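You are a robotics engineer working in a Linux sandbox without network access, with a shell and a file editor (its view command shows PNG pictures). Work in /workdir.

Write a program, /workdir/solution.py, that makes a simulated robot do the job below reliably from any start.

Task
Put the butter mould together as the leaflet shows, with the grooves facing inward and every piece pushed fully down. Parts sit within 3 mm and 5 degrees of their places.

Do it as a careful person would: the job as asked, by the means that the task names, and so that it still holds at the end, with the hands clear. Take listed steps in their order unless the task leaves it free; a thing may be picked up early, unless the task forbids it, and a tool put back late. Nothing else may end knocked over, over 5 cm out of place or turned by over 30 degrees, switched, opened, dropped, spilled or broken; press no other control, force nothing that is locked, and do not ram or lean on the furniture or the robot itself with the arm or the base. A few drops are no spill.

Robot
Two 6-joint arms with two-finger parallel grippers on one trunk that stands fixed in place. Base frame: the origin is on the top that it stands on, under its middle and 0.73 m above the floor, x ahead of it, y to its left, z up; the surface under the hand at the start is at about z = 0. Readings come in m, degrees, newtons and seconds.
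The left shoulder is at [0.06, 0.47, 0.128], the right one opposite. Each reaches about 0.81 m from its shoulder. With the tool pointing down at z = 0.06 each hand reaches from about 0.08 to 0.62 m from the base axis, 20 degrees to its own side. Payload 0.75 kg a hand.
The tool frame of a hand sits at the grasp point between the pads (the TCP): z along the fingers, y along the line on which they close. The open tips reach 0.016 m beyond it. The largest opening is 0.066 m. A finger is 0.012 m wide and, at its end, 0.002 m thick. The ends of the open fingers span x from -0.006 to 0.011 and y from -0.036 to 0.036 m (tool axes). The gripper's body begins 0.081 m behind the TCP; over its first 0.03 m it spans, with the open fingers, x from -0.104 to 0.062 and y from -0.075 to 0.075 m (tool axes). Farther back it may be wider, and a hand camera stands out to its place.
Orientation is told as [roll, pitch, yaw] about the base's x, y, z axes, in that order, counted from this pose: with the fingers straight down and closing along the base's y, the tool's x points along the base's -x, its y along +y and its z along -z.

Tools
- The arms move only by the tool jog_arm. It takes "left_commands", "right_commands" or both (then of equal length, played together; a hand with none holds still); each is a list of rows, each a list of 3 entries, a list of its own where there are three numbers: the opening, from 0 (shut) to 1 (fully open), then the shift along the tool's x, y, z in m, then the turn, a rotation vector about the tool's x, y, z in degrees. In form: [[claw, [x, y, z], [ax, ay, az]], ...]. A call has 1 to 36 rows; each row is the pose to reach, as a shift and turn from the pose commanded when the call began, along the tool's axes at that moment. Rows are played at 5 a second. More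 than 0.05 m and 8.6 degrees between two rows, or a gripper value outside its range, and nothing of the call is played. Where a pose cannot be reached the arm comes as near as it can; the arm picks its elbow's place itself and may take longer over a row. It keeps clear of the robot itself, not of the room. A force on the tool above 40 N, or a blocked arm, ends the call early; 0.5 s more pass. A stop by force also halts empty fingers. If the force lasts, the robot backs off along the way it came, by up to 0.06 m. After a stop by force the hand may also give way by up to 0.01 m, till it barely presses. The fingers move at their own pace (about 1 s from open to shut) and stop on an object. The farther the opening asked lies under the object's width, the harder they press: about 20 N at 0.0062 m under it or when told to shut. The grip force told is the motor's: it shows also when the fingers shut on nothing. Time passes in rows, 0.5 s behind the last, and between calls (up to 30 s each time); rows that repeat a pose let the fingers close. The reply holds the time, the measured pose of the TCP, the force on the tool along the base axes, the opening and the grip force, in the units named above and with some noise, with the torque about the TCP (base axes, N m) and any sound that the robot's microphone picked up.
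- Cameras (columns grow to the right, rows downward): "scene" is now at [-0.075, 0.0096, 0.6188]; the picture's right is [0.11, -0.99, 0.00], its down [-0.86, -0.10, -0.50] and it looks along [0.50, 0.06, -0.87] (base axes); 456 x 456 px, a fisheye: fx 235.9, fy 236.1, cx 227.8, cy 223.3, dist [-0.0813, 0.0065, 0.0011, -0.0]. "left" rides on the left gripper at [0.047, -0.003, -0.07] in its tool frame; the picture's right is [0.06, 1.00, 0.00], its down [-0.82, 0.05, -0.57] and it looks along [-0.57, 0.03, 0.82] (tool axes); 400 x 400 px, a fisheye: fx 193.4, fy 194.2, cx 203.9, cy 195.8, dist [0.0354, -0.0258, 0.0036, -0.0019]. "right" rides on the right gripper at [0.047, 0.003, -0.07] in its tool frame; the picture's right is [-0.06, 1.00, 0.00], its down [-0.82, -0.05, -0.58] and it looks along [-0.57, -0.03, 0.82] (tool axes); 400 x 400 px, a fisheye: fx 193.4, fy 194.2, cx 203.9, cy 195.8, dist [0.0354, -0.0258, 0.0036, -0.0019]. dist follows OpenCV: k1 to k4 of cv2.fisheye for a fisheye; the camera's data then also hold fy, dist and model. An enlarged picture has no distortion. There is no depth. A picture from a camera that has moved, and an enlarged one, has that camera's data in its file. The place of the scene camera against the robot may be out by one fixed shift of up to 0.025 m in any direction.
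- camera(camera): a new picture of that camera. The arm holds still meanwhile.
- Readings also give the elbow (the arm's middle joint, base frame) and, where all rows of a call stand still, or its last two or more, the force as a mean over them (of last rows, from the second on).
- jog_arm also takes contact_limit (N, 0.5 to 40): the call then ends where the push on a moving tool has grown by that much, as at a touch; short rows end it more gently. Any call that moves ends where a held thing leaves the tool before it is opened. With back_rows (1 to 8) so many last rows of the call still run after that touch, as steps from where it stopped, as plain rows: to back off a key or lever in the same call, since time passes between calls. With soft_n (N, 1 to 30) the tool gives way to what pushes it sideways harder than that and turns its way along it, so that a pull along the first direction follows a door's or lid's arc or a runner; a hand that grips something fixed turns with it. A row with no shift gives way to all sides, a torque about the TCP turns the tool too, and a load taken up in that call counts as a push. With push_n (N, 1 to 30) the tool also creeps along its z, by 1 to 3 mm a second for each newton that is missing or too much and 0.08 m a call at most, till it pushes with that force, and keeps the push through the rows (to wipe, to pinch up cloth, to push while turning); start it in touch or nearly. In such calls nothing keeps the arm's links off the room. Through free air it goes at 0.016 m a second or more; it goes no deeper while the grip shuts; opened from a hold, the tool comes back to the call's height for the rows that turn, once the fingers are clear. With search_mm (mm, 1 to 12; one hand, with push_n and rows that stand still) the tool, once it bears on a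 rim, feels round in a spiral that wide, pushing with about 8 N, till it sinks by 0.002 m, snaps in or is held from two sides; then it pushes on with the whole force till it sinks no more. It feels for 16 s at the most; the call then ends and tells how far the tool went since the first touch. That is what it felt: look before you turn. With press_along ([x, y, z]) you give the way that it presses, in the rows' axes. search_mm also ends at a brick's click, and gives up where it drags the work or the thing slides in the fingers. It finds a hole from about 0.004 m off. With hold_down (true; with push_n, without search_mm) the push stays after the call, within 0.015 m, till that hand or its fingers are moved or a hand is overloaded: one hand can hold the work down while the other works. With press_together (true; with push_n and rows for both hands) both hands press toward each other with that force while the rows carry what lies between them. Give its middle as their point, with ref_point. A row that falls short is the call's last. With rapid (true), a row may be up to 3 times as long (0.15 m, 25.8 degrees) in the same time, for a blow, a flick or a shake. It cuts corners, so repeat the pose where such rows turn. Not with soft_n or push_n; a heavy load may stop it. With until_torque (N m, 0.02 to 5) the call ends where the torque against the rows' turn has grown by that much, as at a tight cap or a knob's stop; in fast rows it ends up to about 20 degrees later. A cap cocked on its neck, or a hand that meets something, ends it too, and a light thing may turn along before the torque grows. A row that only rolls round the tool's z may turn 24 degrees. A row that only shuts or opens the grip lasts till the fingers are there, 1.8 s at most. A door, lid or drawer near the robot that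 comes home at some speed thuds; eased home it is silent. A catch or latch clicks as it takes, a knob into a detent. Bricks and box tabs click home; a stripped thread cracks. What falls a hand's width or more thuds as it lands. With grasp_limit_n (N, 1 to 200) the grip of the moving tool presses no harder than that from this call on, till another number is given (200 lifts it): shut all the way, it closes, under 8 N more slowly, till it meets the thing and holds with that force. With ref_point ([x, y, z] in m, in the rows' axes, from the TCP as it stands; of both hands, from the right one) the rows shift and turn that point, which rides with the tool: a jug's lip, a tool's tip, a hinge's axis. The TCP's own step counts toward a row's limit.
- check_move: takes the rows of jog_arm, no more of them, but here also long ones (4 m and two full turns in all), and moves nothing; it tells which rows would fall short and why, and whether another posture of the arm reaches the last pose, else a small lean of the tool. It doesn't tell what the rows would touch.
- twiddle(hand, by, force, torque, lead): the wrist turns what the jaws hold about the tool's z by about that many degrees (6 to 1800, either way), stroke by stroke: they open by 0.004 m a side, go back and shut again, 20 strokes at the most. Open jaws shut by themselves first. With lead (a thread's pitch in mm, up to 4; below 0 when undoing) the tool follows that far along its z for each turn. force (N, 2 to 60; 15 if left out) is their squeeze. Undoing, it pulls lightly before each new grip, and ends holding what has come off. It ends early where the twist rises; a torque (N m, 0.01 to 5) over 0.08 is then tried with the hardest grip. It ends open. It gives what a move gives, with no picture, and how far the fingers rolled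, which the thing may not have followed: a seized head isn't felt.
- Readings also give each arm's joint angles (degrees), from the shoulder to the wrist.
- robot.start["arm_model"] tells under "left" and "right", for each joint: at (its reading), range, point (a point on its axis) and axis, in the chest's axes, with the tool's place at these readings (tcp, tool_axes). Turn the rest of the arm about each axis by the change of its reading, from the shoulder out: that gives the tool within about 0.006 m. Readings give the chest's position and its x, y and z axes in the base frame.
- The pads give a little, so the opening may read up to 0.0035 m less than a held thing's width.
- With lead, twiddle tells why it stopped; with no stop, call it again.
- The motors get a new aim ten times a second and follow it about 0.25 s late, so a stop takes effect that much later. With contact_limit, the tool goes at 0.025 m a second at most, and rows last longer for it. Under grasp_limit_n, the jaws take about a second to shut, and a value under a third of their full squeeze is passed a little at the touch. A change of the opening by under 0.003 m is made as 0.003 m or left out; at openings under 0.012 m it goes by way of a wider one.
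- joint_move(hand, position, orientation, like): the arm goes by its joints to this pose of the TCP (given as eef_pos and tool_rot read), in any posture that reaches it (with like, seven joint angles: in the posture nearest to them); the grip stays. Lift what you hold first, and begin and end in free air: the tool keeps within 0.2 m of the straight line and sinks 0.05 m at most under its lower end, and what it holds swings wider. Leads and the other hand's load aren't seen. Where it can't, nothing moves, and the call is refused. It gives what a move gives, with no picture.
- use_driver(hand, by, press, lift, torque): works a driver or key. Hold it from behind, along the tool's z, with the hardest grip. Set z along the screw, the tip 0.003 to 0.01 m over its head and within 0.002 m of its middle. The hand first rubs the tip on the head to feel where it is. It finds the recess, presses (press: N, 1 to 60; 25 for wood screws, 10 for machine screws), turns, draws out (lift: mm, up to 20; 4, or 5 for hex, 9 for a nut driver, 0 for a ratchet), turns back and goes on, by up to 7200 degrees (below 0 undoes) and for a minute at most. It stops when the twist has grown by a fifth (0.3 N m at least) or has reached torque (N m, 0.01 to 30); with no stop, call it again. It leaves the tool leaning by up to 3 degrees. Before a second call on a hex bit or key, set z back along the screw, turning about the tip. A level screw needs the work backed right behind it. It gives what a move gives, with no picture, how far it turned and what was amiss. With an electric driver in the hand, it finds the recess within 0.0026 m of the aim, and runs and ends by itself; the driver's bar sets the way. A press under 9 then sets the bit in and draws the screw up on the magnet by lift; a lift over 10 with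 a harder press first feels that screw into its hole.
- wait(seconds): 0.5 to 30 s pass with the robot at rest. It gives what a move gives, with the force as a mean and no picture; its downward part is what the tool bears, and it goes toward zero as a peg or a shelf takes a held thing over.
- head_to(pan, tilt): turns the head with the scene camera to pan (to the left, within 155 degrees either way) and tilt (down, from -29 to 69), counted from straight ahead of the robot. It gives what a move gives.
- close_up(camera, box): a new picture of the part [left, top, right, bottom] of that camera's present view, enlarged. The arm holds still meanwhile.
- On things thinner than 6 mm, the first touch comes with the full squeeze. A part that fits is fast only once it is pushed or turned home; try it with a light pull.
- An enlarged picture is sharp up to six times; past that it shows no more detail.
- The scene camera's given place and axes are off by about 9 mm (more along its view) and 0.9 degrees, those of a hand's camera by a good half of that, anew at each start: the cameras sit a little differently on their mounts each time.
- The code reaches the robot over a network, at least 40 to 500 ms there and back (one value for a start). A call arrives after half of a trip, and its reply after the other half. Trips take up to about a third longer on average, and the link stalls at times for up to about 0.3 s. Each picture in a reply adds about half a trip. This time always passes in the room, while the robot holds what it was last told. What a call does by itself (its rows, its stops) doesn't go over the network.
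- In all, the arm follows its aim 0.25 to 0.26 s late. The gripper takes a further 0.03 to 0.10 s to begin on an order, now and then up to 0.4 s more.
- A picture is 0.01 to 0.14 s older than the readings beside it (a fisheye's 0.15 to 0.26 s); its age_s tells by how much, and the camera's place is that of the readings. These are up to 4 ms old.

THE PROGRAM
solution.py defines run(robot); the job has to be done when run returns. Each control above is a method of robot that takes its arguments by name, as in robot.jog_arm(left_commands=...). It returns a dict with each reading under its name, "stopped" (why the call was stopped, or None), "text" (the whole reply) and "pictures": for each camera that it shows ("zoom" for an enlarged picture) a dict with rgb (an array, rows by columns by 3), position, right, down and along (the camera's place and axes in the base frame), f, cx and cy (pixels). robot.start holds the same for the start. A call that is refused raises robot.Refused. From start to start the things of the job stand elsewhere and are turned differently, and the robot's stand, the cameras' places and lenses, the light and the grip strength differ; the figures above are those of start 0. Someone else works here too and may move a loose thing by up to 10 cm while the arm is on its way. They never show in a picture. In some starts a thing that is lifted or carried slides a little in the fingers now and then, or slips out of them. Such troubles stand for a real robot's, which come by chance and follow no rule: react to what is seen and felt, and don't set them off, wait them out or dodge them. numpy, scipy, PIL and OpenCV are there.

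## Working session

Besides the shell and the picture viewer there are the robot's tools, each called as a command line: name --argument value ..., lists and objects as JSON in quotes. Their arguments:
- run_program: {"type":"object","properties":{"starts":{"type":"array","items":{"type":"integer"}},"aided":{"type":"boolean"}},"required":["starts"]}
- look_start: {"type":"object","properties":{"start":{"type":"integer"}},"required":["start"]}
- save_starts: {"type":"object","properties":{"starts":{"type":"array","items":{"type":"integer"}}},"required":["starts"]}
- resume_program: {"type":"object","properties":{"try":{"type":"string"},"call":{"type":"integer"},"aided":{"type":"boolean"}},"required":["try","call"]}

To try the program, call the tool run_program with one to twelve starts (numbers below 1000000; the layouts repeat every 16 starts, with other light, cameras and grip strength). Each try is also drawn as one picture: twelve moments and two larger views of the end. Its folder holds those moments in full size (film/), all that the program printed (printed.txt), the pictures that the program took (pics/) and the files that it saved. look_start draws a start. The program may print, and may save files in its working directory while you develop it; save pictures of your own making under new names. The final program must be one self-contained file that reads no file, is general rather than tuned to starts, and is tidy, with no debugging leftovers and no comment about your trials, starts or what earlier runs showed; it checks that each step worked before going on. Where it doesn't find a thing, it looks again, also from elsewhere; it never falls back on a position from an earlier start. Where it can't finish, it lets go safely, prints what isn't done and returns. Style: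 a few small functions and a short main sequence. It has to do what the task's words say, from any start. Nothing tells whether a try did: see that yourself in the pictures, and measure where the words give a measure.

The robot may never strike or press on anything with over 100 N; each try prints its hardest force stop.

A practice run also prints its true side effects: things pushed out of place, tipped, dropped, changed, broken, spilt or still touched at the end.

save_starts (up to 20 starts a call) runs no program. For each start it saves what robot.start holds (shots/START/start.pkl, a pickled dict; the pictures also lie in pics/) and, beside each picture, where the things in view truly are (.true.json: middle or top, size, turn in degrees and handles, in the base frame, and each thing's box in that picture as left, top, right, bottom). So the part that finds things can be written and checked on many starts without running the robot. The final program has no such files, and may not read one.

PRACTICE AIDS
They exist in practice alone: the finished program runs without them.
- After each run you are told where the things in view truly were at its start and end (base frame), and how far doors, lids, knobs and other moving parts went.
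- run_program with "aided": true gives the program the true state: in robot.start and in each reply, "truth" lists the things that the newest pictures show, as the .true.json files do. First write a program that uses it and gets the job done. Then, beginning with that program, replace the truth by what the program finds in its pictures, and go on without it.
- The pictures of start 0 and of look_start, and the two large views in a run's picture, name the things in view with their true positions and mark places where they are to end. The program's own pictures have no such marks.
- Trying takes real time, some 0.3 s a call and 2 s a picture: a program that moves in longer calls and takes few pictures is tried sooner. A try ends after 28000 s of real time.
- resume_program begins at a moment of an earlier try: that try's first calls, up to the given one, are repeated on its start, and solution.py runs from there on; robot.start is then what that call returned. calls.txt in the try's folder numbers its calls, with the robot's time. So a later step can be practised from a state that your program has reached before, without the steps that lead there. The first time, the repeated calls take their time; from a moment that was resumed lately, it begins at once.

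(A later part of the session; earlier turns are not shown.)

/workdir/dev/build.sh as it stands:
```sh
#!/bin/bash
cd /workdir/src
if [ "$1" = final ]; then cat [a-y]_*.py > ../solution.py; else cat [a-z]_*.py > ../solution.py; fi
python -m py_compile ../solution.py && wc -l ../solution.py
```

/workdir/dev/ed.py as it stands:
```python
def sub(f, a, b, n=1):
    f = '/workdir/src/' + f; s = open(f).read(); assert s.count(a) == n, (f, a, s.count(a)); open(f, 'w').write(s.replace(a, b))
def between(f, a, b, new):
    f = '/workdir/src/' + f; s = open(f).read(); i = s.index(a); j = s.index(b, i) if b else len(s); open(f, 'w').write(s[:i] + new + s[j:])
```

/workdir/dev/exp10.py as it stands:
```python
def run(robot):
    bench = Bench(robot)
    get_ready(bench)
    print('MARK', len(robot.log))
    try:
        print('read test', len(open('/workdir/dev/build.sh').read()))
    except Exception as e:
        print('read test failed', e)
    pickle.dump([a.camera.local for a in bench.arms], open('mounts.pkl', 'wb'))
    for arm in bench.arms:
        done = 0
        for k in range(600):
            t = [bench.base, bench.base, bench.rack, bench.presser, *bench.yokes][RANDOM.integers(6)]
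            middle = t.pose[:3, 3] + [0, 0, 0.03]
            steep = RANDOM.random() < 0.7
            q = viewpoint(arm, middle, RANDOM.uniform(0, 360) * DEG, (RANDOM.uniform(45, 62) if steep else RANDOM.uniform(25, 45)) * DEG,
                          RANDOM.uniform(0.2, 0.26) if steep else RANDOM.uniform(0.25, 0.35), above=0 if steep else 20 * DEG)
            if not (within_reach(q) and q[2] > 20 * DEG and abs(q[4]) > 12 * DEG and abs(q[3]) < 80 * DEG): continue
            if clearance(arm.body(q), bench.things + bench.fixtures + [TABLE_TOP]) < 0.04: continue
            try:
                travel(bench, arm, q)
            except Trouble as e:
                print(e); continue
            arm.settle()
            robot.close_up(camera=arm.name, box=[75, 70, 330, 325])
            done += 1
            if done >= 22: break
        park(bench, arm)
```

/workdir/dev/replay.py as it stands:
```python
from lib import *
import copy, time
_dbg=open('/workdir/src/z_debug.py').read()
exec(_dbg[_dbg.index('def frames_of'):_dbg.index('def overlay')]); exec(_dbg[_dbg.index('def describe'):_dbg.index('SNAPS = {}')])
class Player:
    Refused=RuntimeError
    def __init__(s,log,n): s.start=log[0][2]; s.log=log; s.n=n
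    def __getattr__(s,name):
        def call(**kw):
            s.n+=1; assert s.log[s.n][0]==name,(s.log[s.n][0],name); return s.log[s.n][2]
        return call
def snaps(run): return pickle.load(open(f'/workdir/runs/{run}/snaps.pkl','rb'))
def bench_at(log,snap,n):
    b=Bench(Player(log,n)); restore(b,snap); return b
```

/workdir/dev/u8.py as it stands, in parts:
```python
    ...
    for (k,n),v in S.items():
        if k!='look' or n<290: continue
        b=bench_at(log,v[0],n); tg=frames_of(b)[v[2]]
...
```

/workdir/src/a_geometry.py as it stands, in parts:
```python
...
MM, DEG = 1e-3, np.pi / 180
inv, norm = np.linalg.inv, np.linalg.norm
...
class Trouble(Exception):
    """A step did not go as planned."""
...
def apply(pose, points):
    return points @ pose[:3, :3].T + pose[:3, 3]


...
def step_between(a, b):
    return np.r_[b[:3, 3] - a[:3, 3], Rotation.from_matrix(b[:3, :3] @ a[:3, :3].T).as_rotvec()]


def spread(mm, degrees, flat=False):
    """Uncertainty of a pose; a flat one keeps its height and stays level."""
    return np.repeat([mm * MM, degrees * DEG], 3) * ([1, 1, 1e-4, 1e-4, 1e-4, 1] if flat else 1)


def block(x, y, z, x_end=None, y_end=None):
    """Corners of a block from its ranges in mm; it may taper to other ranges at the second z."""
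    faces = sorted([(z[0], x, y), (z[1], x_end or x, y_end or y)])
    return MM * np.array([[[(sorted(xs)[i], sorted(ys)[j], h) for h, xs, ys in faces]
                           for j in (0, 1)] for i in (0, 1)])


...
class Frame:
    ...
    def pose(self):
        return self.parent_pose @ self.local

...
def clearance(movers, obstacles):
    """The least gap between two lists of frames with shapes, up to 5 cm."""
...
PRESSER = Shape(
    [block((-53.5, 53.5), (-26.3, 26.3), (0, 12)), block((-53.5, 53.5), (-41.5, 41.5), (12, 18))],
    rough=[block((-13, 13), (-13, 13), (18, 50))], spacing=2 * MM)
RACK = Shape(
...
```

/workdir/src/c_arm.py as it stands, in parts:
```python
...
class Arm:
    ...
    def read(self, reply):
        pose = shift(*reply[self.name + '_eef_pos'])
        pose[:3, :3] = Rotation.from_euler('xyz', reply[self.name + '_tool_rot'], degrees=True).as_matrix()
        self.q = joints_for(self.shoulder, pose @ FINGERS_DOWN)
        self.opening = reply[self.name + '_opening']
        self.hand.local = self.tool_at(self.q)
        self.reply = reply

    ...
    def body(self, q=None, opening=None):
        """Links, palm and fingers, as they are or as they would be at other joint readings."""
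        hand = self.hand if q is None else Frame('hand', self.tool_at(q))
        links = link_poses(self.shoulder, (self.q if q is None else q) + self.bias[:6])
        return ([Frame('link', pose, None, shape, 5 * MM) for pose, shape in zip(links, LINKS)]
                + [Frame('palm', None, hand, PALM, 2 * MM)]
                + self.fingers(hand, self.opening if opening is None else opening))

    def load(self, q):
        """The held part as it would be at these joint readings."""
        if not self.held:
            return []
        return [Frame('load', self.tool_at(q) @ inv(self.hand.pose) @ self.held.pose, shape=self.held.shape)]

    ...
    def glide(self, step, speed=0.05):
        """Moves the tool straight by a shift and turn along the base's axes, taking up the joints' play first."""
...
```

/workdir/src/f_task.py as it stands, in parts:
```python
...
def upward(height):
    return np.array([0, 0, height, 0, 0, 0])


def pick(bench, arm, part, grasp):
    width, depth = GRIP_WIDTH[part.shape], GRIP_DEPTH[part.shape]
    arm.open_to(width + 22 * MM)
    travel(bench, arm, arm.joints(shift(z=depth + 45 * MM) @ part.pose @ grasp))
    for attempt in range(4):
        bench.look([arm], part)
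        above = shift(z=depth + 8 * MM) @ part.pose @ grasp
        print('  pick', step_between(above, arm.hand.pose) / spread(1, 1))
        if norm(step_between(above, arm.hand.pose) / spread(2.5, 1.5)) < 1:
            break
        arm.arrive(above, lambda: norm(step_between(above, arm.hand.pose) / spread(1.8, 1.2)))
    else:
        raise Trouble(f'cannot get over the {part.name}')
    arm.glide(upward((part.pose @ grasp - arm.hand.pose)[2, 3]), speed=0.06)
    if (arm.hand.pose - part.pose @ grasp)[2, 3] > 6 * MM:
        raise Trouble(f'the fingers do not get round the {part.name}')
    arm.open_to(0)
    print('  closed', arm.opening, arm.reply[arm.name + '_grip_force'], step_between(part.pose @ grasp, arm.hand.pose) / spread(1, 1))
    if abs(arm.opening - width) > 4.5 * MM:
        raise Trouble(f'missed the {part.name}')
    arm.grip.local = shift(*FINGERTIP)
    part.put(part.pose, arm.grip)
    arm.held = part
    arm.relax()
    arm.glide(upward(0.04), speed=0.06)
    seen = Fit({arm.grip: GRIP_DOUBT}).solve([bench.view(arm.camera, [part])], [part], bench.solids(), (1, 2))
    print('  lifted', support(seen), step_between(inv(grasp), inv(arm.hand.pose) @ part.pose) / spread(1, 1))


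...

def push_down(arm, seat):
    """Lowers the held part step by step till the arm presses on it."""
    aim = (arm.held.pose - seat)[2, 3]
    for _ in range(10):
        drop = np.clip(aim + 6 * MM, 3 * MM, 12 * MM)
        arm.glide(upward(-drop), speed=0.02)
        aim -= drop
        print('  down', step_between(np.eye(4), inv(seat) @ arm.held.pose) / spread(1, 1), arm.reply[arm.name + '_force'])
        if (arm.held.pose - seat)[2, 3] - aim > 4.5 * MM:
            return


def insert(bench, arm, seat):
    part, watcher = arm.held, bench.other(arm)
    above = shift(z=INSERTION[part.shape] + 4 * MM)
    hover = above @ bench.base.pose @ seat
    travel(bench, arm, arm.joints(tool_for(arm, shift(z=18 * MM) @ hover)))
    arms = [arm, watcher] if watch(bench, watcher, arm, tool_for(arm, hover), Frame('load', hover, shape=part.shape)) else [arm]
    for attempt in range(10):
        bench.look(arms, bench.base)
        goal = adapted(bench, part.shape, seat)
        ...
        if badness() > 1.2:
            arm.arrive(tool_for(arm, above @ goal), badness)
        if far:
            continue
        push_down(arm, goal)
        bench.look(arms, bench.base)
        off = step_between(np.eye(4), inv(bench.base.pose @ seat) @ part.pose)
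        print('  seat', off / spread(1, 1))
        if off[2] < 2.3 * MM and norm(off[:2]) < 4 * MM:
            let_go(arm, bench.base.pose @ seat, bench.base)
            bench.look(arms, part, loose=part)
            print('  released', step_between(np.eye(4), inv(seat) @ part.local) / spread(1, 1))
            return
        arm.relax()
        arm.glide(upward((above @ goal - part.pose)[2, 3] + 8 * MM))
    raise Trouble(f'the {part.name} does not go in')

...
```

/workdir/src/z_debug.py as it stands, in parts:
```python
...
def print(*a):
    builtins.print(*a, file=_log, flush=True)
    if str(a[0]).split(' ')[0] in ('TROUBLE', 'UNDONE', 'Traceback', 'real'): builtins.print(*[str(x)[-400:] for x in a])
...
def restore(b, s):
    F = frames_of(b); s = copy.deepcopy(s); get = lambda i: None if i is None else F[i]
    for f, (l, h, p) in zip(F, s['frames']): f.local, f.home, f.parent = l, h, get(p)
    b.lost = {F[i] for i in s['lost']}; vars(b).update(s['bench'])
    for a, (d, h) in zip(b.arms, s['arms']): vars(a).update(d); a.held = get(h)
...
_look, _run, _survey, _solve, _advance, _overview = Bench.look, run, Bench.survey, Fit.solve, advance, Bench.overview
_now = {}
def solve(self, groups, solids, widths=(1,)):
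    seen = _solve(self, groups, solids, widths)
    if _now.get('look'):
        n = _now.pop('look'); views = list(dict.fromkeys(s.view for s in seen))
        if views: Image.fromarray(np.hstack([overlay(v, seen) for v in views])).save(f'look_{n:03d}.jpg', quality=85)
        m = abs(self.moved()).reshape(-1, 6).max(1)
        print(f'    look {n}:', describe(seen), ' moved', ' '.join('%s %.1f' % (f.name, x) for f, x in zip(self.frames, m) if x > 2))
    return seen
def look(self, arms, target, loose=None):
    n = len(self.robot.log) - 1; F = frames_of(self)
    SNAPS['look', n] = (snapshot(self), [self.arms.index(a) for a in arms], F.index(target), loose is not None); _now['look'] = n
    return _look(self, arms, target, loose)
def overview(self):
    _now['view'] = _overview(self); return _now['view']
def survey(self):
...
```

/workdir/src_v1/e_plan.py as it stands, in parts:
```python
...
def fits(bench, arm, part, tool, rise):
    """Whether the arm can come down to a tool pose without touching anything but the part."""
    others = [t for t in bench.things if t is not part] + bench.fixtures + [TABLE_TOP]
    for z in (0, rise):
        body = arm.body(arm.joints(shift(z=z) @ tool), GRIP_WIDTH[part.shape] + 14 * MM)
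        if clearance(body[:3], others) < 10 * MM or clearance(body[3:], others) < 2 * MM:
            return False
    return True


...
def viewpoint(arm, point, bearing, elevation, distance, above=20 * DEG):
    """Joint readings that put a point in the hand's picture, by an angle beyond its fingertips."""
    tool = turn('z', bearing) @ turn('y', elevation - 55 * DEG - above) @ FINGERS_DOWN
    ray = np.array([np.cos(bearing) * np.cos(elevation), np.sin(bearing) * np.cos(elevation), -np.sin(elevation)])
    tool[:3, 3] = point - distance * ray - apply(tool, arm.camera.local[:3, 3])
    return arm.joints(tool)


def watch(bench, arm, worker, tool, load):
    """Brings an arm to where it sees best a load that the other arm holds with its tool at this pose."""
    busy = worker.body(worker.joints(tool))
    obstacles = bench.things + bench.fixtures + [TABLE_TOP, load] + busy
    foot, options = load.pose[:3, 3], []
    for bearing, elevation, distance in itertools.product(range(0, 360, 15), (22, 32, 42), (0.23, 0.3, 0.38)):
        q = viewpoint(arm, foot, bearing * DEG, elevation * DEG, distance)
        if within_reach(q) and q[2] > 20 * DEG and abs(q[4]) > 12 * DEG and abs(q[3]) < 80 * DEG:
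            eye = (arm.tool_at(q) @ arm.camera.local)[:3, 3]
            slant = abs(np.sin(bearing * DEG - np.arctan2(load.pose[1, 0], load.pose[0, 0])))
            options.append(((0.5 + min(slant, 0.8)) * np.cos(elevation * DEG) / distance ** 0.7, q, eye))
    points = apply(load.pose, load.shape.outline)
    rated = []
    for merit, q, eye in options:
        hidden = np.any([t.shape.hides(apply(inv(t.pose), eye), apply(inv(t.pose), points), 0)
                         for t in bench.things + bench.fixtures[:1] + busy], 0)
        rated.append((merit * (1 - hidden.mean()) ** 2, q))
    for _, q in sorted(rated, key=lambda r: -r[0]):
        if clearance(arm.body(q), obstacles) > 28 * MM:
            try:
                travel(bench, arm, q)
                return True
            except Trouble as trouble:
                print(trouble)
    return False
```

View /tmp/a.png

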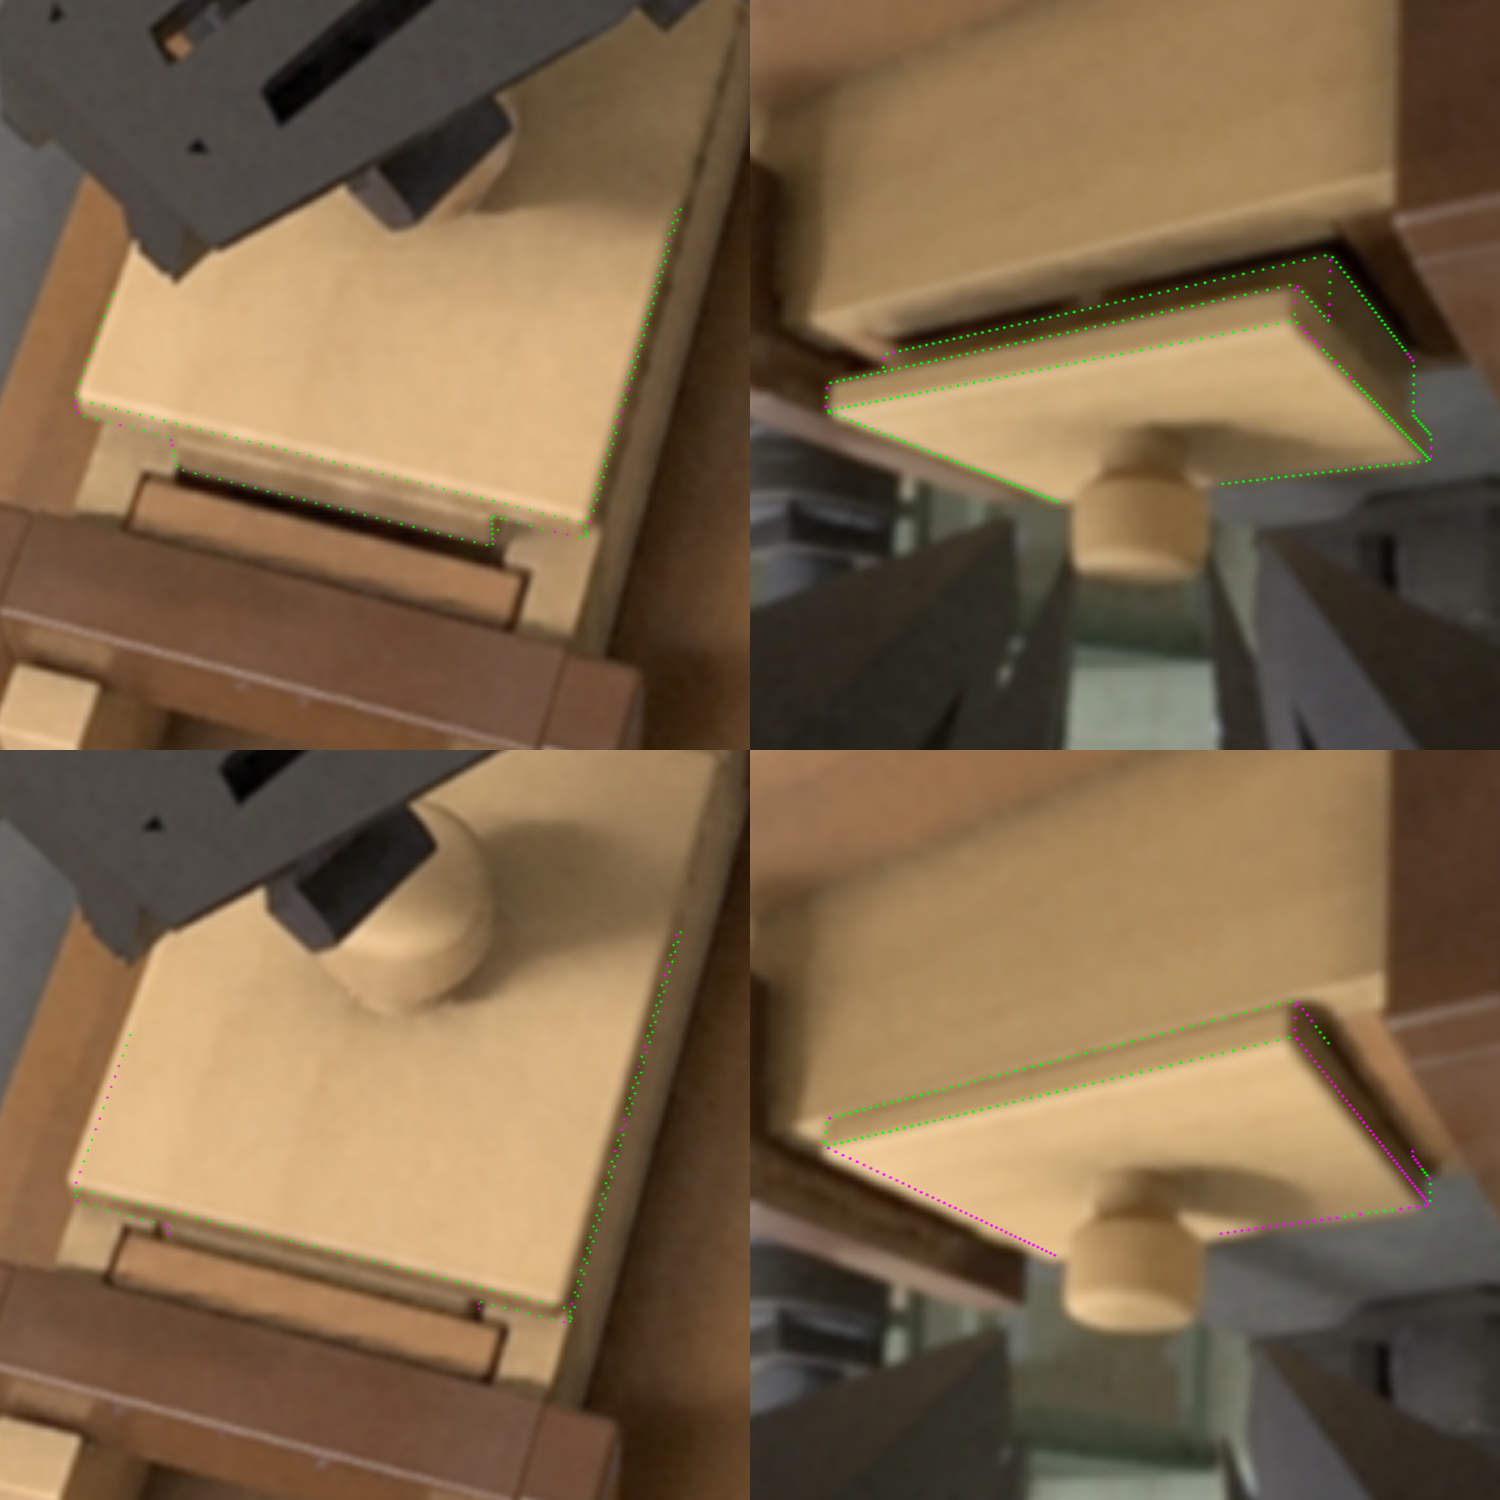

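```bash
cd /workdir/dev && sed -e 's/^p=np.array(p0,float).*/for z0,z1 in ((12,18),(12,19),(12,20),(13,19),(13,20),(14,20),(12,21),(14,21)): print(z0,z1,round(score([53.5,26.5,0,z0,53.5,41.5,z1]),3))\nsys.exit()/' -e "s/if k!='look' or n<290: continue/if k!='look' or n<400 or not eval(sys.argv[2]): continue/" u8.py > u10.py; OMP_NUM_THREADS=1 python u10.py presser "v[3]" > /tmp/y.txt &  OMP_NUM_THREADS=1 python u10.py presser "len(v[1])==2 and not v[3]" > /tmp/p.txt; wait; paste /tmp/y.txt /tmp/p.txt
```

```text
3	13
12 18 0.706	12 18 0.802
12 19 0.793	12 19 0.778
12 20 0.764	12 20 0.755
13 19 0.752	13 19 0.793
13 20 0.748	13 20 0.755
14 20 0.74	14 20 0.741
12 21 0.745	12 21 0.708
14 21 0.727	14 21 0.703
```

```bash
cd /workdir/dev && python - <<'EOF'
from ed import *
sub('a_geometry.py', "[block((-53.5, 53.5), (-26.3, 26.3), (0, 12)), block((-53.5, 53.5), (-41.5, 41.5), (12, 18))],\n    rough=[block((-13, 13), (-13, 13), (18, 50))]",
 "[block((-53.5, 53.5), (-26.5, 26.5), (0.5, 12.5)), block((-53.5, 53.5), (-41.5, 41.5), (12.5, 19))],\n    rough=[block((-13, 13), (-13, 13), (19, 50))]")
sub('c_arm.py', """        self.opening = reply[self.name + '_opening']
""", """        self.opening, self.support = reply[self.name + '_opening'], reply[self.name + '_force'][2]
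""")
between('f_task.py', "def push_down(", "def insert(", '''def push_down(arm, seat):
    """Lowers the held part step by step till the arm presses on it."""
    aim, unsupported = (arm.held.pose - seat)[2, 3], arm.support
    for _ in range(12):
        drop = np.clip(aim + 6 * MM, 4 * MM, 12 * MM)
        arm.glide(upward(-drop), speed=0.02)
        aim -= drop
        short = (arm.held.pose - seat)[2, 3] - aim
        print('  down', step_between(np.eye(4), inv(seat) @ arm.held.pose) / spread(1, 1), round(arm.support - unsupported, 1))
        if short > 15 * MM or short > 4 * MM and arm.support - unsupported > 7:
            return


''')
sub('f_task.py', "off[2] < 2.3 * MM", "off[2] < 2.5 * MM")
sub('f_task.py', """        raise Trouble(f'the fingers do not get round the {part.name}')
""", """        raise Trouble(f'the fingers do not get round the {part.name}')
    for _ in range(3):
        miss = step_between(arm.hand.pose, part.pose @ grasp)
        if abs(miss[:3] @ arm.hand.pose[:3, 1]) > 0.8 * MM:
            arm.glide(miss * [0.8, 0.8, 0, 0, 0, 0])
""")
sub('e_plan.py', "clearance(body[3:], others) < 2 * MM", "clearance(body[3:], others) < 1 * MM")
sub('e_plan.py', "foot, options = load.pose[:3, 3], []", "middle, options = apply(load.pose, load.shape.middle), []")
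sub('e_plan.py', "q = viewpoint(arm, foot,", "q = viewpoint(arm, middle,")
EOF
./build.sh
```

```text
1284 ../solution.py
```

run_program --starts '[16,18,19,20,21,22,23,24]'

```text
start 16: the program ran to its end; ended at 6 s after 11 calls; force stops 0; side effects: none; picture: runs/019_start16/film.png
truly, at the start (base frame, m): mould base middle [0.247, 0.038, 0.017], turned -171.0 degrees; long mould board middle [0.251, 0.33, 0.036], turned -110.0 degrees; end board middle [0.286, 0.253, 0.032], turned -110.0 degrees; mould yoke middle [0.473, -0.059, 0.026], turned 139.0 degrees; long mould board middle [0.194, 0.35, 0.036], turned -110.0 degrees; end board middle [0.328, 0.365, 0.032], turned -110.0 degrees; mould yoke middle [0.118, -0.127, 0.026], turned -17.0 degrees; butter presser middle [0.396, -0.207, 0.025], turned 45.0 degrees; draining rack middle [0.251, 0.33, 0.008], turned -110.0 degrees; leaflet middle [0.649, 0.13, 0.133], turned -92.0 degrees
truly, at the end (base frame, m): mould base middle [0.247, 0.038, 0.017], turned -171.0 degrees; long mould board middle [0.251, 0.33, 0.036], turned -110.0 degrees; end board middle [0.286, 0.253, 0.032], turned -110.0 degrees; mould yoke middle [0.473, -0.059, 0.026], turned 139.0 degrees; long mould board middle [0.194, 0.35, 0.036], turned -110.0 degrees; end board middle [0.328, 0.365, 0.032], turned -110.0 degrees; mould yoke middle [0.118, -0.127, 0.026], turned -17.0 degrees; butter presser middle [0.396, -0.207, 0.025], turned 45.0 degrees; draining rack middle [0.251, 0.33, 0.008], turned -110.0 degrees
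Traceback ^^^^^^^^^^^^^^^^^^^^^^^^^^^^^^^^^^^
  File "solution.py", line 723, in find
    quality = self.fit(thing, sigma, view)
  File "solution.py", line 700, in fit
    return support(Fit({thing: sigma}).solve([view], group, self.solids(), widths))
                   ~~~~~~~~~~~~~~~~~~~~~~~~~^^^^^^^^^^^^^^^^^^^^^^^^^^^^^^^^^^^^^^
TypeError: solve() takes from 3 to 4 positional arguments but 5 were given

real 8 s, cpu 1 s, calls 12

start 18: the program ran to its end; ended at 10 s after 11 calls; force stops 0; side effects: none; picture: runs/019_start18/film.png
truly, at the start (base frame, m): mould base middle [0.236, -0.158, 0.017], turned -55.0 degrees; long mould board middle [0.15, 0.229, 0.036], turned -110.0 degrees; end board middle [0.187, 0.152, 0.032], turned -110.0 degrees; mould yoke middle [0.447, -0.417, 0.026], turned 71.0 degrees; long mould board middle [0.094, 0.249, 0.036], turned -110.0 degrees; end board middle [0.227, 0.265, 0.032], turned -110.0 degrees; mould yoke middle [0.01, -0.293, 0.026], turned -66.0 degrees; butter presser middle [0.227, -0.37, 0.025], turned 2.0 degrees; leaflet middle [0.507, -0.122, 0.133], turned -84.0 degrees; draining rack middle [0.15, 0.229, 0.008], turned -110.0 degrees
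truly, at the end (base frame, m): mould base middle [0.236, -0.158, 0.017], turned -55.0 degrees; long mould board middle [0.15, 0.229, 0.036], turned -110.0 degrees; end board middle [0.187, 0.152, 0.032], turned -110.0 degrees; mould yoke middle [0.447, -0.417, 0.026], turned 71.0 degrees; long mould board middle [0.094, 0.249, 0.036], turned -110.0 degrees; end board middle [0.227, 0.265, 0.032], turned -110.0 degrees; mould yoke middle [0.01, -0.293, 0.026], turned -66.0 degrees; butter presser middle [0.227, -0.37, 0.025], turned 2.0 degrees; draining rack middle [0.15, 0.229, 0.008], turned -110.0 degrees
Traceback ^^^^^^^^^^^^^^^^^^^^^^^^^^^^^^^^^^^
  File "solution.py", line 723, in find
    quality = self.fit(thing, sigma, view)
  File "solution.py", line 700, in fit
    return support(Fit({thing: sigma}).solve([view], group, self.solids(), widths))
                   ~~~~~~~~~~~~~~~~~~~~~~~~~^^^^^^^^^^^^^^^^^^^^^^^^^^^^^^^^^^^^^^
TypeError: solve() takes from 3 to 4 positional arguments but 5 were given

real 11 s, cpu 2 s, calls 12

start 19: the program ran to its end; ended at 6 s after 11 calls; force stops 0; side effects: none; picture: runs/019_start19/film.png
truly, at the start (base frame, m): mould base middle [0.333, 0.048, 0.017], turned -115.0 degrees; long mould board middle [0.267, 0.38, 0.036], turned -91.0 degrees; end board middle [0.326, 0.319, 0.032], turned -91.0 degrees; mould yoke middle [0.109, -0.025, 0.026], turned 17.0 degrees; long mould board middle [0.207, 0.381, 0.036], turned -91.0 degrees; end board middle [0.328, 0.439, 0.032], turned -91.0 degrees; mould yoke middle [0.134, 0.108, 0.026], turned -169.0 degrees; butter presser middle [0.35, -0.269, 0.025], turned 63.0 degrees; draining rack middle [0.267, 0.38, 0.008], turned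 -91.0 degrees; leaflet middle [0.606, 0.1, 0.133], turned -81.0 degrees
truly, at the end (base frame, m): mould base middle [0.333, 0.048, 0.017], turned -115.0 degrees; long mould board middle [0.267, 0.38, 0.036], turned -91.0 degrees; end board middle [0.326, 0.319, 0.032], turned -91.0 degrees; mould yoke middle [0.109, -0.025, 0.026], turned 17.0 degrees; long mould board middle [0.207, 0.381, 0.036], turned -91.0 degrees; end board middle [0.328, 0.439, 0.032], turned -91.0 degrees; mould yoke middle [0.134, 0.108, 0.026], turned -169.0 degrees; butter presser middle [0.35, -0.269, 0.025], turned 63.0 degrees; draining rack middle [0.267, 0.38, 0.008], turned -91.0 degrees
Traceback ^^^^^^^^^^^^^^^^^^^^^^^^^^^^^^^^^^^
  File "solution.py", line 723, in find
    quality = self.fit(thing, sigma, view)
  File "solution.py", line 700, in fit
    return support(Fit({thing: sigma}).solve([view], group, self.solids(), widths))
                   ~~~~~~~~~~~~~~~~~~~~~~~~~^^^^^^^^^^^^^^^^^^^^^^^^^^^^^^^^^^^^^^
TypeError: solve() takes from 3 to 4 positional arguments but 5 were given

real 9 s, cpu 1 s, calls 12

start 20: the program ran to its end; ended at 7 s after 11 calls; force stops 0; side effects: none; picture: runs/019_start20/film.png
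truly, at the start (base frame, m): mould base middle [0.265, -0.05, 0.017], turned -90.0 degrees; long mould board middle [0.148, 0.239, 0.036], turned -129.0 degrees; end board middle [0.156, 0.155, 0.032], turned -129.0 degrees; mould yoke middle [0.332, -0.22, 0.026], turned -92.0 degrees; long mould board middle [0.101, 0.277, 0.036], turned -129.0 degrees; end board middle [0.232, 0.248, 0.032], turned -129.0 degrees; mould yoke middle [0.429, -0.198, 0.026], turned -178.0 degrees; butter presser middle [0.423, -0.407, 0.025], turned -116.0 degrees; leaflet middle [0.608, -0.097, 0.133], turned -92.0 degrees; draining rack middle [0.148, 0.239, 0.008], turned -129.0 degrees
truly, at the end (base frame, m): mould base middle [0.265, -0.05, 0.017], turned -90.0 degrees; long mould board middle [0.148, 0.239, 0.036], turned -129.0 degrees; end board middle [0.156, 0.155, 0.032], turned -129.0 degrees; mould yoke middle [0.332, -0.22, 0.026], turned -92.0 degrees; long mould board middle [0.101, 0.277, 0.036], turned -129.0 degrees; end board middle [0.232, 0.248, 0.032], turned -129.0 degrees; mould yoke middle [0.429, -0.198, 0.026], turned -178.0 degrees; butter presser middle [0.423, -0.407, 0.025], turned -116.0 degrees; draining rack middle [0.148, 0.239, 0.008], turned -129.0 degrees
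Traceback ^^^^^^^^^^^^^^^^^^^^^^^^^^^^^^^^^^^
  File "solution.py", line 723, in find
    quality = self.fit(thing, sigma, view)
  File "solution.py", line 700, in fit
    return support(Fit({thing: sigma}).solve([view], group, self.solids(), widths))
                   ~~~~~~~~~~~~~~~~~~~~~~~~~^^^^^^^^^^^^^^^^^^^^^^^^^^^^^^^^^^^^^^
TypeError: solve() takes from 3 to 4 positional arguments but 5 were given

real 9 s, cpu 1 s, calls 12

start 21: the program ran to its end; ended at 7 s after 11 calls; force stops 0; side effects: none; picture: runs/019_start21/film.png
truly, at the start (base frame, m): mould base middle [0.198, -0.042, 0.017], turned 94.0 degrees; long mould board middle [0.242, 0.248, 0.036], turned -96.0 degrees; end board middle [0.296, 0.183, 0.032], turned -96.0 degrees; mould yoke middle [0.208, -0.251, 0.026], turned -135.0 degrees; long mould board middle [0.182, 0.254, 0.036], turned -96.0 degrees; end board middle [0.307, 0.302, 0.032], turned -96.0 degrees; mould yoke middle [0.18, -0.353, 0.026], turned 56.0 degrees; butter presser middle [0.345, -0.27, 0.025], turned 128.0 degrees; leaflet middle [0.536, -0.115, 0.133], turned -88.0 degrees; draining rack middle [0.242, 0.248, 0.008], turned -96.0 degrees
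truly, at the end (base frame, m): mould base middle [0.198, -0.042, 0.017], turned 94.0 degrees; long mould board middle [0.242, 0.248, 0.036], turned -96.0 degrees; end board middle [0.296, 0.183, 0.032], turned -96.0 degrees; mould yoke middle [0.208, -0.251, 0.026], turned -135.0 degrees; long mould board middle [0.182, 0.254, 0.036], turned -96.0 degrees; end board middle [0.307, 0.302, 0.032], turned -96.0 degrees; mould yoke middle [0.18, -0.353, 0.026], turned 56.0 degrees; butter presser middle [0.345, -0.27, 0.025], turned 128.0 degrees; draining rack middle [0.242, 0.248, 0.008], turned -96.0 degrees
Traceback ^^^^^^^^^^^^^^^^^^^^^^^^^^^^^^^^^^^
  File "solution.py", line 723, in find
    quality = self.fit(thing, sigma, view)
  File "solution.py", line 700, in fit
    return support(Fit({thing: sigma}).solve([view], group, self.solids(), widths))
                   ~~~~~~~~~~~~~~~~~~~~~~~~~^^^^^^^^^^^^^^^^^^^^^^^^^^^^^^^^^^^^^^
TypeError: solve() takes from 3 to 4 positional arguments but 5 were given

real 9 s, cpu 2 s, calls 12

start 22: the program ran to its end; ended at 8 s after 11 calls; force stops 0; side effects: none; picture: runs/019_start22/film.png
truly, at the start (base frame, m): mould base middle [0.224, -0.048, 0.017], turned -81.0 degrees; long mould board middle [0.283, 0.281, 0.036], turned -118.0 degrees; end board middle [0.308, 0.2, 0.032], turned -118.0 degrees; mould yoke middle [0.2, -0.275, 0.026], turned 55.0 degrees; long mould board middle [0.23, 0.309, 0.036], turned -118.0 degrees; end board middle [0.364, 0.307, 0.032], turned -118.0 degrees; mould yoke middle [0.372, -0.35, 0.026], turned -149.0 degrees; butter presser middle [0.393, -0.151, 0.025], turned 105.0 degrees; draining rack middle [0.283, 0.281, 0.008], turned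 -118.0 degrees; leaflet middle [0.591, -0.076, 0.133], turned -87.0 degrees
truly, at the end (base frame, m): mould base middle [0.224, -0.048, 0.017], turned -81.0 degrees; long mould board middle [0.283, 0.281, 0.036], turned -118.0 degrees; end board middle [0.308, 0.2, 0.032], turned -118.0 degrees; mould yoke middle [0.2, -0.275, 0.026], turned 55.0 degrees; long mould board middle [0.23, 0.309, 0.036], turned -118.0 degrees; end board middle [0.364, 0.307, 0.032], turned -118.0 degrees; mould yoke middle [0.372, -0.35, 0.026], turned -149.0 degrees; butter presser middle [0.393, -0.151, 0.025], turned 105.0 degrees; draining rack middle [0.283, 0.281, 0.008], turned -118.0 degrees
Traceback ^^^^^^^^^^^^^^^^^^^^^^^^^^^^^^^^^^^
  File "solution.py", line 723, in find
    quality = self.fit(thing, sigma, view)
  File "solution.py", line 700, in fit
    return support(Fit({thing: sigma}).solve([view], group, self.solids(), widths))
                   ~~~~~~~~~~~~~~~~~~~~~~~~~^^^^^^^^^^^^^^^^^^^^^^^^^^^^^^^^^^^^^^
TypeError: solve() takes from 3 to 4 positional arguments but 5 were given

real 9 s, cpu 1 s, calls 12

start 23: the program ran to its end; ended at 6 s after 11 calls; force stops 0; side effects: none; picture: runs/019_start23/film.png
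truly, at the start (base frame, m): mould base middle [0.414, 0.084, 0.017], turned -82.0 degrees; long mould board middle [0.356, 0.374, 0.036], turned -78.0 degrees; end board middle [0.426, 0.327, 0.032], turned -78.0 degrees; mould yoke middle [0.263, -0.013, 0.026], turned 176.0 degrees; long mould board middle [0.297, 0.362, 0.036], turned -78.0 degrees; end board middle [0.402, 0.445, 0.032], turned -78.0 degrees; mould yoke middle [0.18, 0.062, 0.026], turned -173.0 degrees; butter presser middle [0.458, -0.208, 0.025], turned -180.0 degrees; draining rack middle [0.356, 0.374, 0.008], turned -78.0 degrees
truly, at the end (base frame, m): mould base middle [0.414, 0.084, 0.017], turned -82.0 degrees; long mould board middle [0.356, 0.374, 0.036], turned -78.0 degrees; end board middle [0.426, 0.327, 0.032], turned -78.0 degrees; mould yoke middle [0.263, -0.013, 0.026], turned 176.0 degrees; long mould board middle [0.297, 0.362, 0.036], turned -78.0 degrees; end board middle [0.402, 0.445, 0.032], turned -78.0 degrees; mould yoke middle [0.18, 0.062, 0.026], turned -173.0 degrees; butter presser middle [0.458, -0.208, 0.025], turned -180.0 degrees; draining rack middle [0.356, 0.374, 0.008], turned -78.0 degrees
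Traceback ^^^^^^^^^^^^^^^^^^^^^^^^^^^^^^^^^^^
  File "solution.py", line 723, in find
    quality = self.fit(thing, sigma, view)
  File "solution.py", line 700, in fit
    return support(Fit({thing: sigma}).solve([view], group, self.solids(), widths))
                   ~~~~~~~~~~~~~~~~~~~~~~~~~^^^^^^^^^^^^^^^^^^^^^^^^^^^^^^^^^^^^^^
TypeError: solve() takes from 3 to 4 positional arguments but 5 were given

real 8 s, cpu 1 s, calls 12

start 24: the program ran to its end; ended at 7 s after 11 calls; force stops 0; side effects: none; picture: runs/019_start24/film.png
truly, at the start (base frame, m): mould base middle [0.297, -0.034, 0.017], turned -86.0 degrees; long mould board middle [0.241, 0.301, 0.036], turned -104.0 degrees; end board middle [0.284, 0.228, 0.032], turned -104.0 degrees; mould yoke middle [0.187, -0.272, 0.026], turned 74.0 degrees; long mould board middle [0.183, 0.316, 0.036], turned -104.0 degrees; end board middle [0.314, 0.344, 0.032], turned -104.0 degrees; mould yoke middle [0.453, -0.059, 0.026], turned -39.0 degrees; butter presser middle [0.433, -0.242, 0.025], turned 171.0 degrees; draining rack middle [0.241, 0.301, 0.008], turned -104.0 degrees; leaflet middle [0.635, 0.047, 0.133], turned -91.0 degrees
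truly, at the end (base frame, m): mould base middle [0.297, -0.034, 0.017], turned -86.0 degrees; long mould board middle [0.241, 0.301, 0.036], turned -104.0 degrees; end board middle [0.284, 0.228, 0.032], turned -104.0 degrees; mould yoke middle [0.187, -0.272, 0.026], turned 74.0 degrees; long mould board middle [0.183, 0.316, 0.036], turned -104.0 degrees; end board middle [0.314, 0.344, 0.032], turned -104.0 degrees; mould yoke middle [0.453, -0.059, 0.026], turned -39.0 degrees; butter presser middle [0.433, -0.242, 0.025], turned 171.0 degrees; draining rack middle [0.241, 0.301, 0.008], turned -104.0 degrees
Traceback ^^^^^^^^^^^^^^^^^^^^^^^^^^^^^^^^^^^
  File "solution.py", line 723, in find
    quality = self.fit(thing, sigma, view)
  File "solution.py", line 700, in fit
    return support(Fit({thing: sigma}).solve([view], group, self.solids(), widths))
                   ~~~~~~~~~~~~~~~~~~~~~~~~~^^^^^^^^^^^^^^^^^^^^^^^^^^^^^^^^^^^^^^
TypeError: solve() takes from 3 to 4 positional arguments but 5 were given

real 9 s, cpu 1 s, calls 12
```

```bash
cd /workdir/dev && python - <<'EOF'
from ed import *
sub('z_debug.py', """def solve(self, groups, solids, widths=(1,)):
    seen = _solve(self, groups, solids, widths)
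    if _now.get('look'):
        n = _now.pop('look'); views = list(dict.fromkeys(s.view for s in seen))
""", """def solve(self, *args):
    seen = _solve(self, *args)
    _now['fit'] = self, self.poses()
    return seen
def report(n):
    if 'fit' in _now:
        self, poses = _now.pop('fit'); seen = self.seen; kept = self.poses(); self.restore(poses)
        views = list(dict.fromkeys(s.view for s in seen))
""")
sub('z_debug.py', """if x > 2))
    return seen
""", """if x > 2))
        self.restore(kept)
""")
sub('z_debug.py', """loose is not None); _now['look'] = n
    return _look(self, arms, target, loose)
""", """loose is not None)
    try: return _look(self, arms, target, loose)
    finally: report(n)
""")
EOF
cat > smoke.py <<'EOF'
"""runs solution.py against a logged try as far as the calls agree"""
import sys,os,pickle,runpy
os.makedirs('/tmp/smoke',exist_ok=True); os.chdir('/tmp/smoke')
log=pickle.load(open(f'/workdir/runs/{sys.argv[1]}/log.pkl','rb'))
class Done(BaseException): pass
class Player:
    Refused=KeyError
    start=log[0][2]; n=0
    def __getattr__(s,name):
        def call(**kw):
            for k in range(s.n+1,min(len(log),s.n+12,int(sys.argv[2]))):
                if log[k][0]==name and log[k][1].get('camera')==kw.get('camera'): s.n=k; return log[k][2]
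            raise Done(s.n)
        return call
try: runpy.run_path('/workdir/solution.py')['run'](Player())
except Done as d: print('replayed to',d)
EOF
./build.sh; OMP_NUM_THREADS=1 python smoke.py 018_start12 130; tail -12 /tmp/smoke/debug.txt | cut -c1-200
```

```text
1289 ../solution.py
real 10 s, cpu 11 s, calls 49
replayed to 49
    survey 5: scene l 142/0.97 b 1010/0.86 r 494/0.65 l 419/0.91 l 419/0.92 p 314/0.92 y 301/0.84 y 296/0.93 e 155/0.97 e 159/0.92 lost [] []
    look 16: scene b 970/0.82 | left b 768/0.92  moved 
    look 25: scene b 865/0.79 | right b 738/0.95  moved 
advance 29
    survey 29: scene l 142/0.97 b 1010/0.86 r 494/0.64 l 419/0.93 l 419/0.90 p 314/0.95 y 301/0.80 y 296/0.93 e 155/0.96 e 159/0.94 lost [] []
PLAN long board left 0.12 tilt 0 [0.22 0.07 0.02]
    look 37: scene r 458/0.71 l 419/0.93 l 265/0.92 e 35/1.00 e 159/0.91 | left r 282/0.90 l 162/0.94 l 160/0.93 e 72/0.92 e 58/0.98  moved 
  pick [ 1.33  3.32 33.48 -1.44 -0.08  0.24]
   arrive 0 [ 0.01 -0.27  0.28 -0.08  0.21  0.31] 0.39
    look 42: scene r 417/0.68 l 305/0.90 l 226/0.91 e 159/0.91 | left r 199/0.89 l 157/0.89 l 126/0.94 e 30/0.87 e 29/1.00  moved 
  pick [-0.85 -1.02 -0.23 -0.04  0.08 -0.02]
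real 10 s, cpu 11 s, calls 49
```

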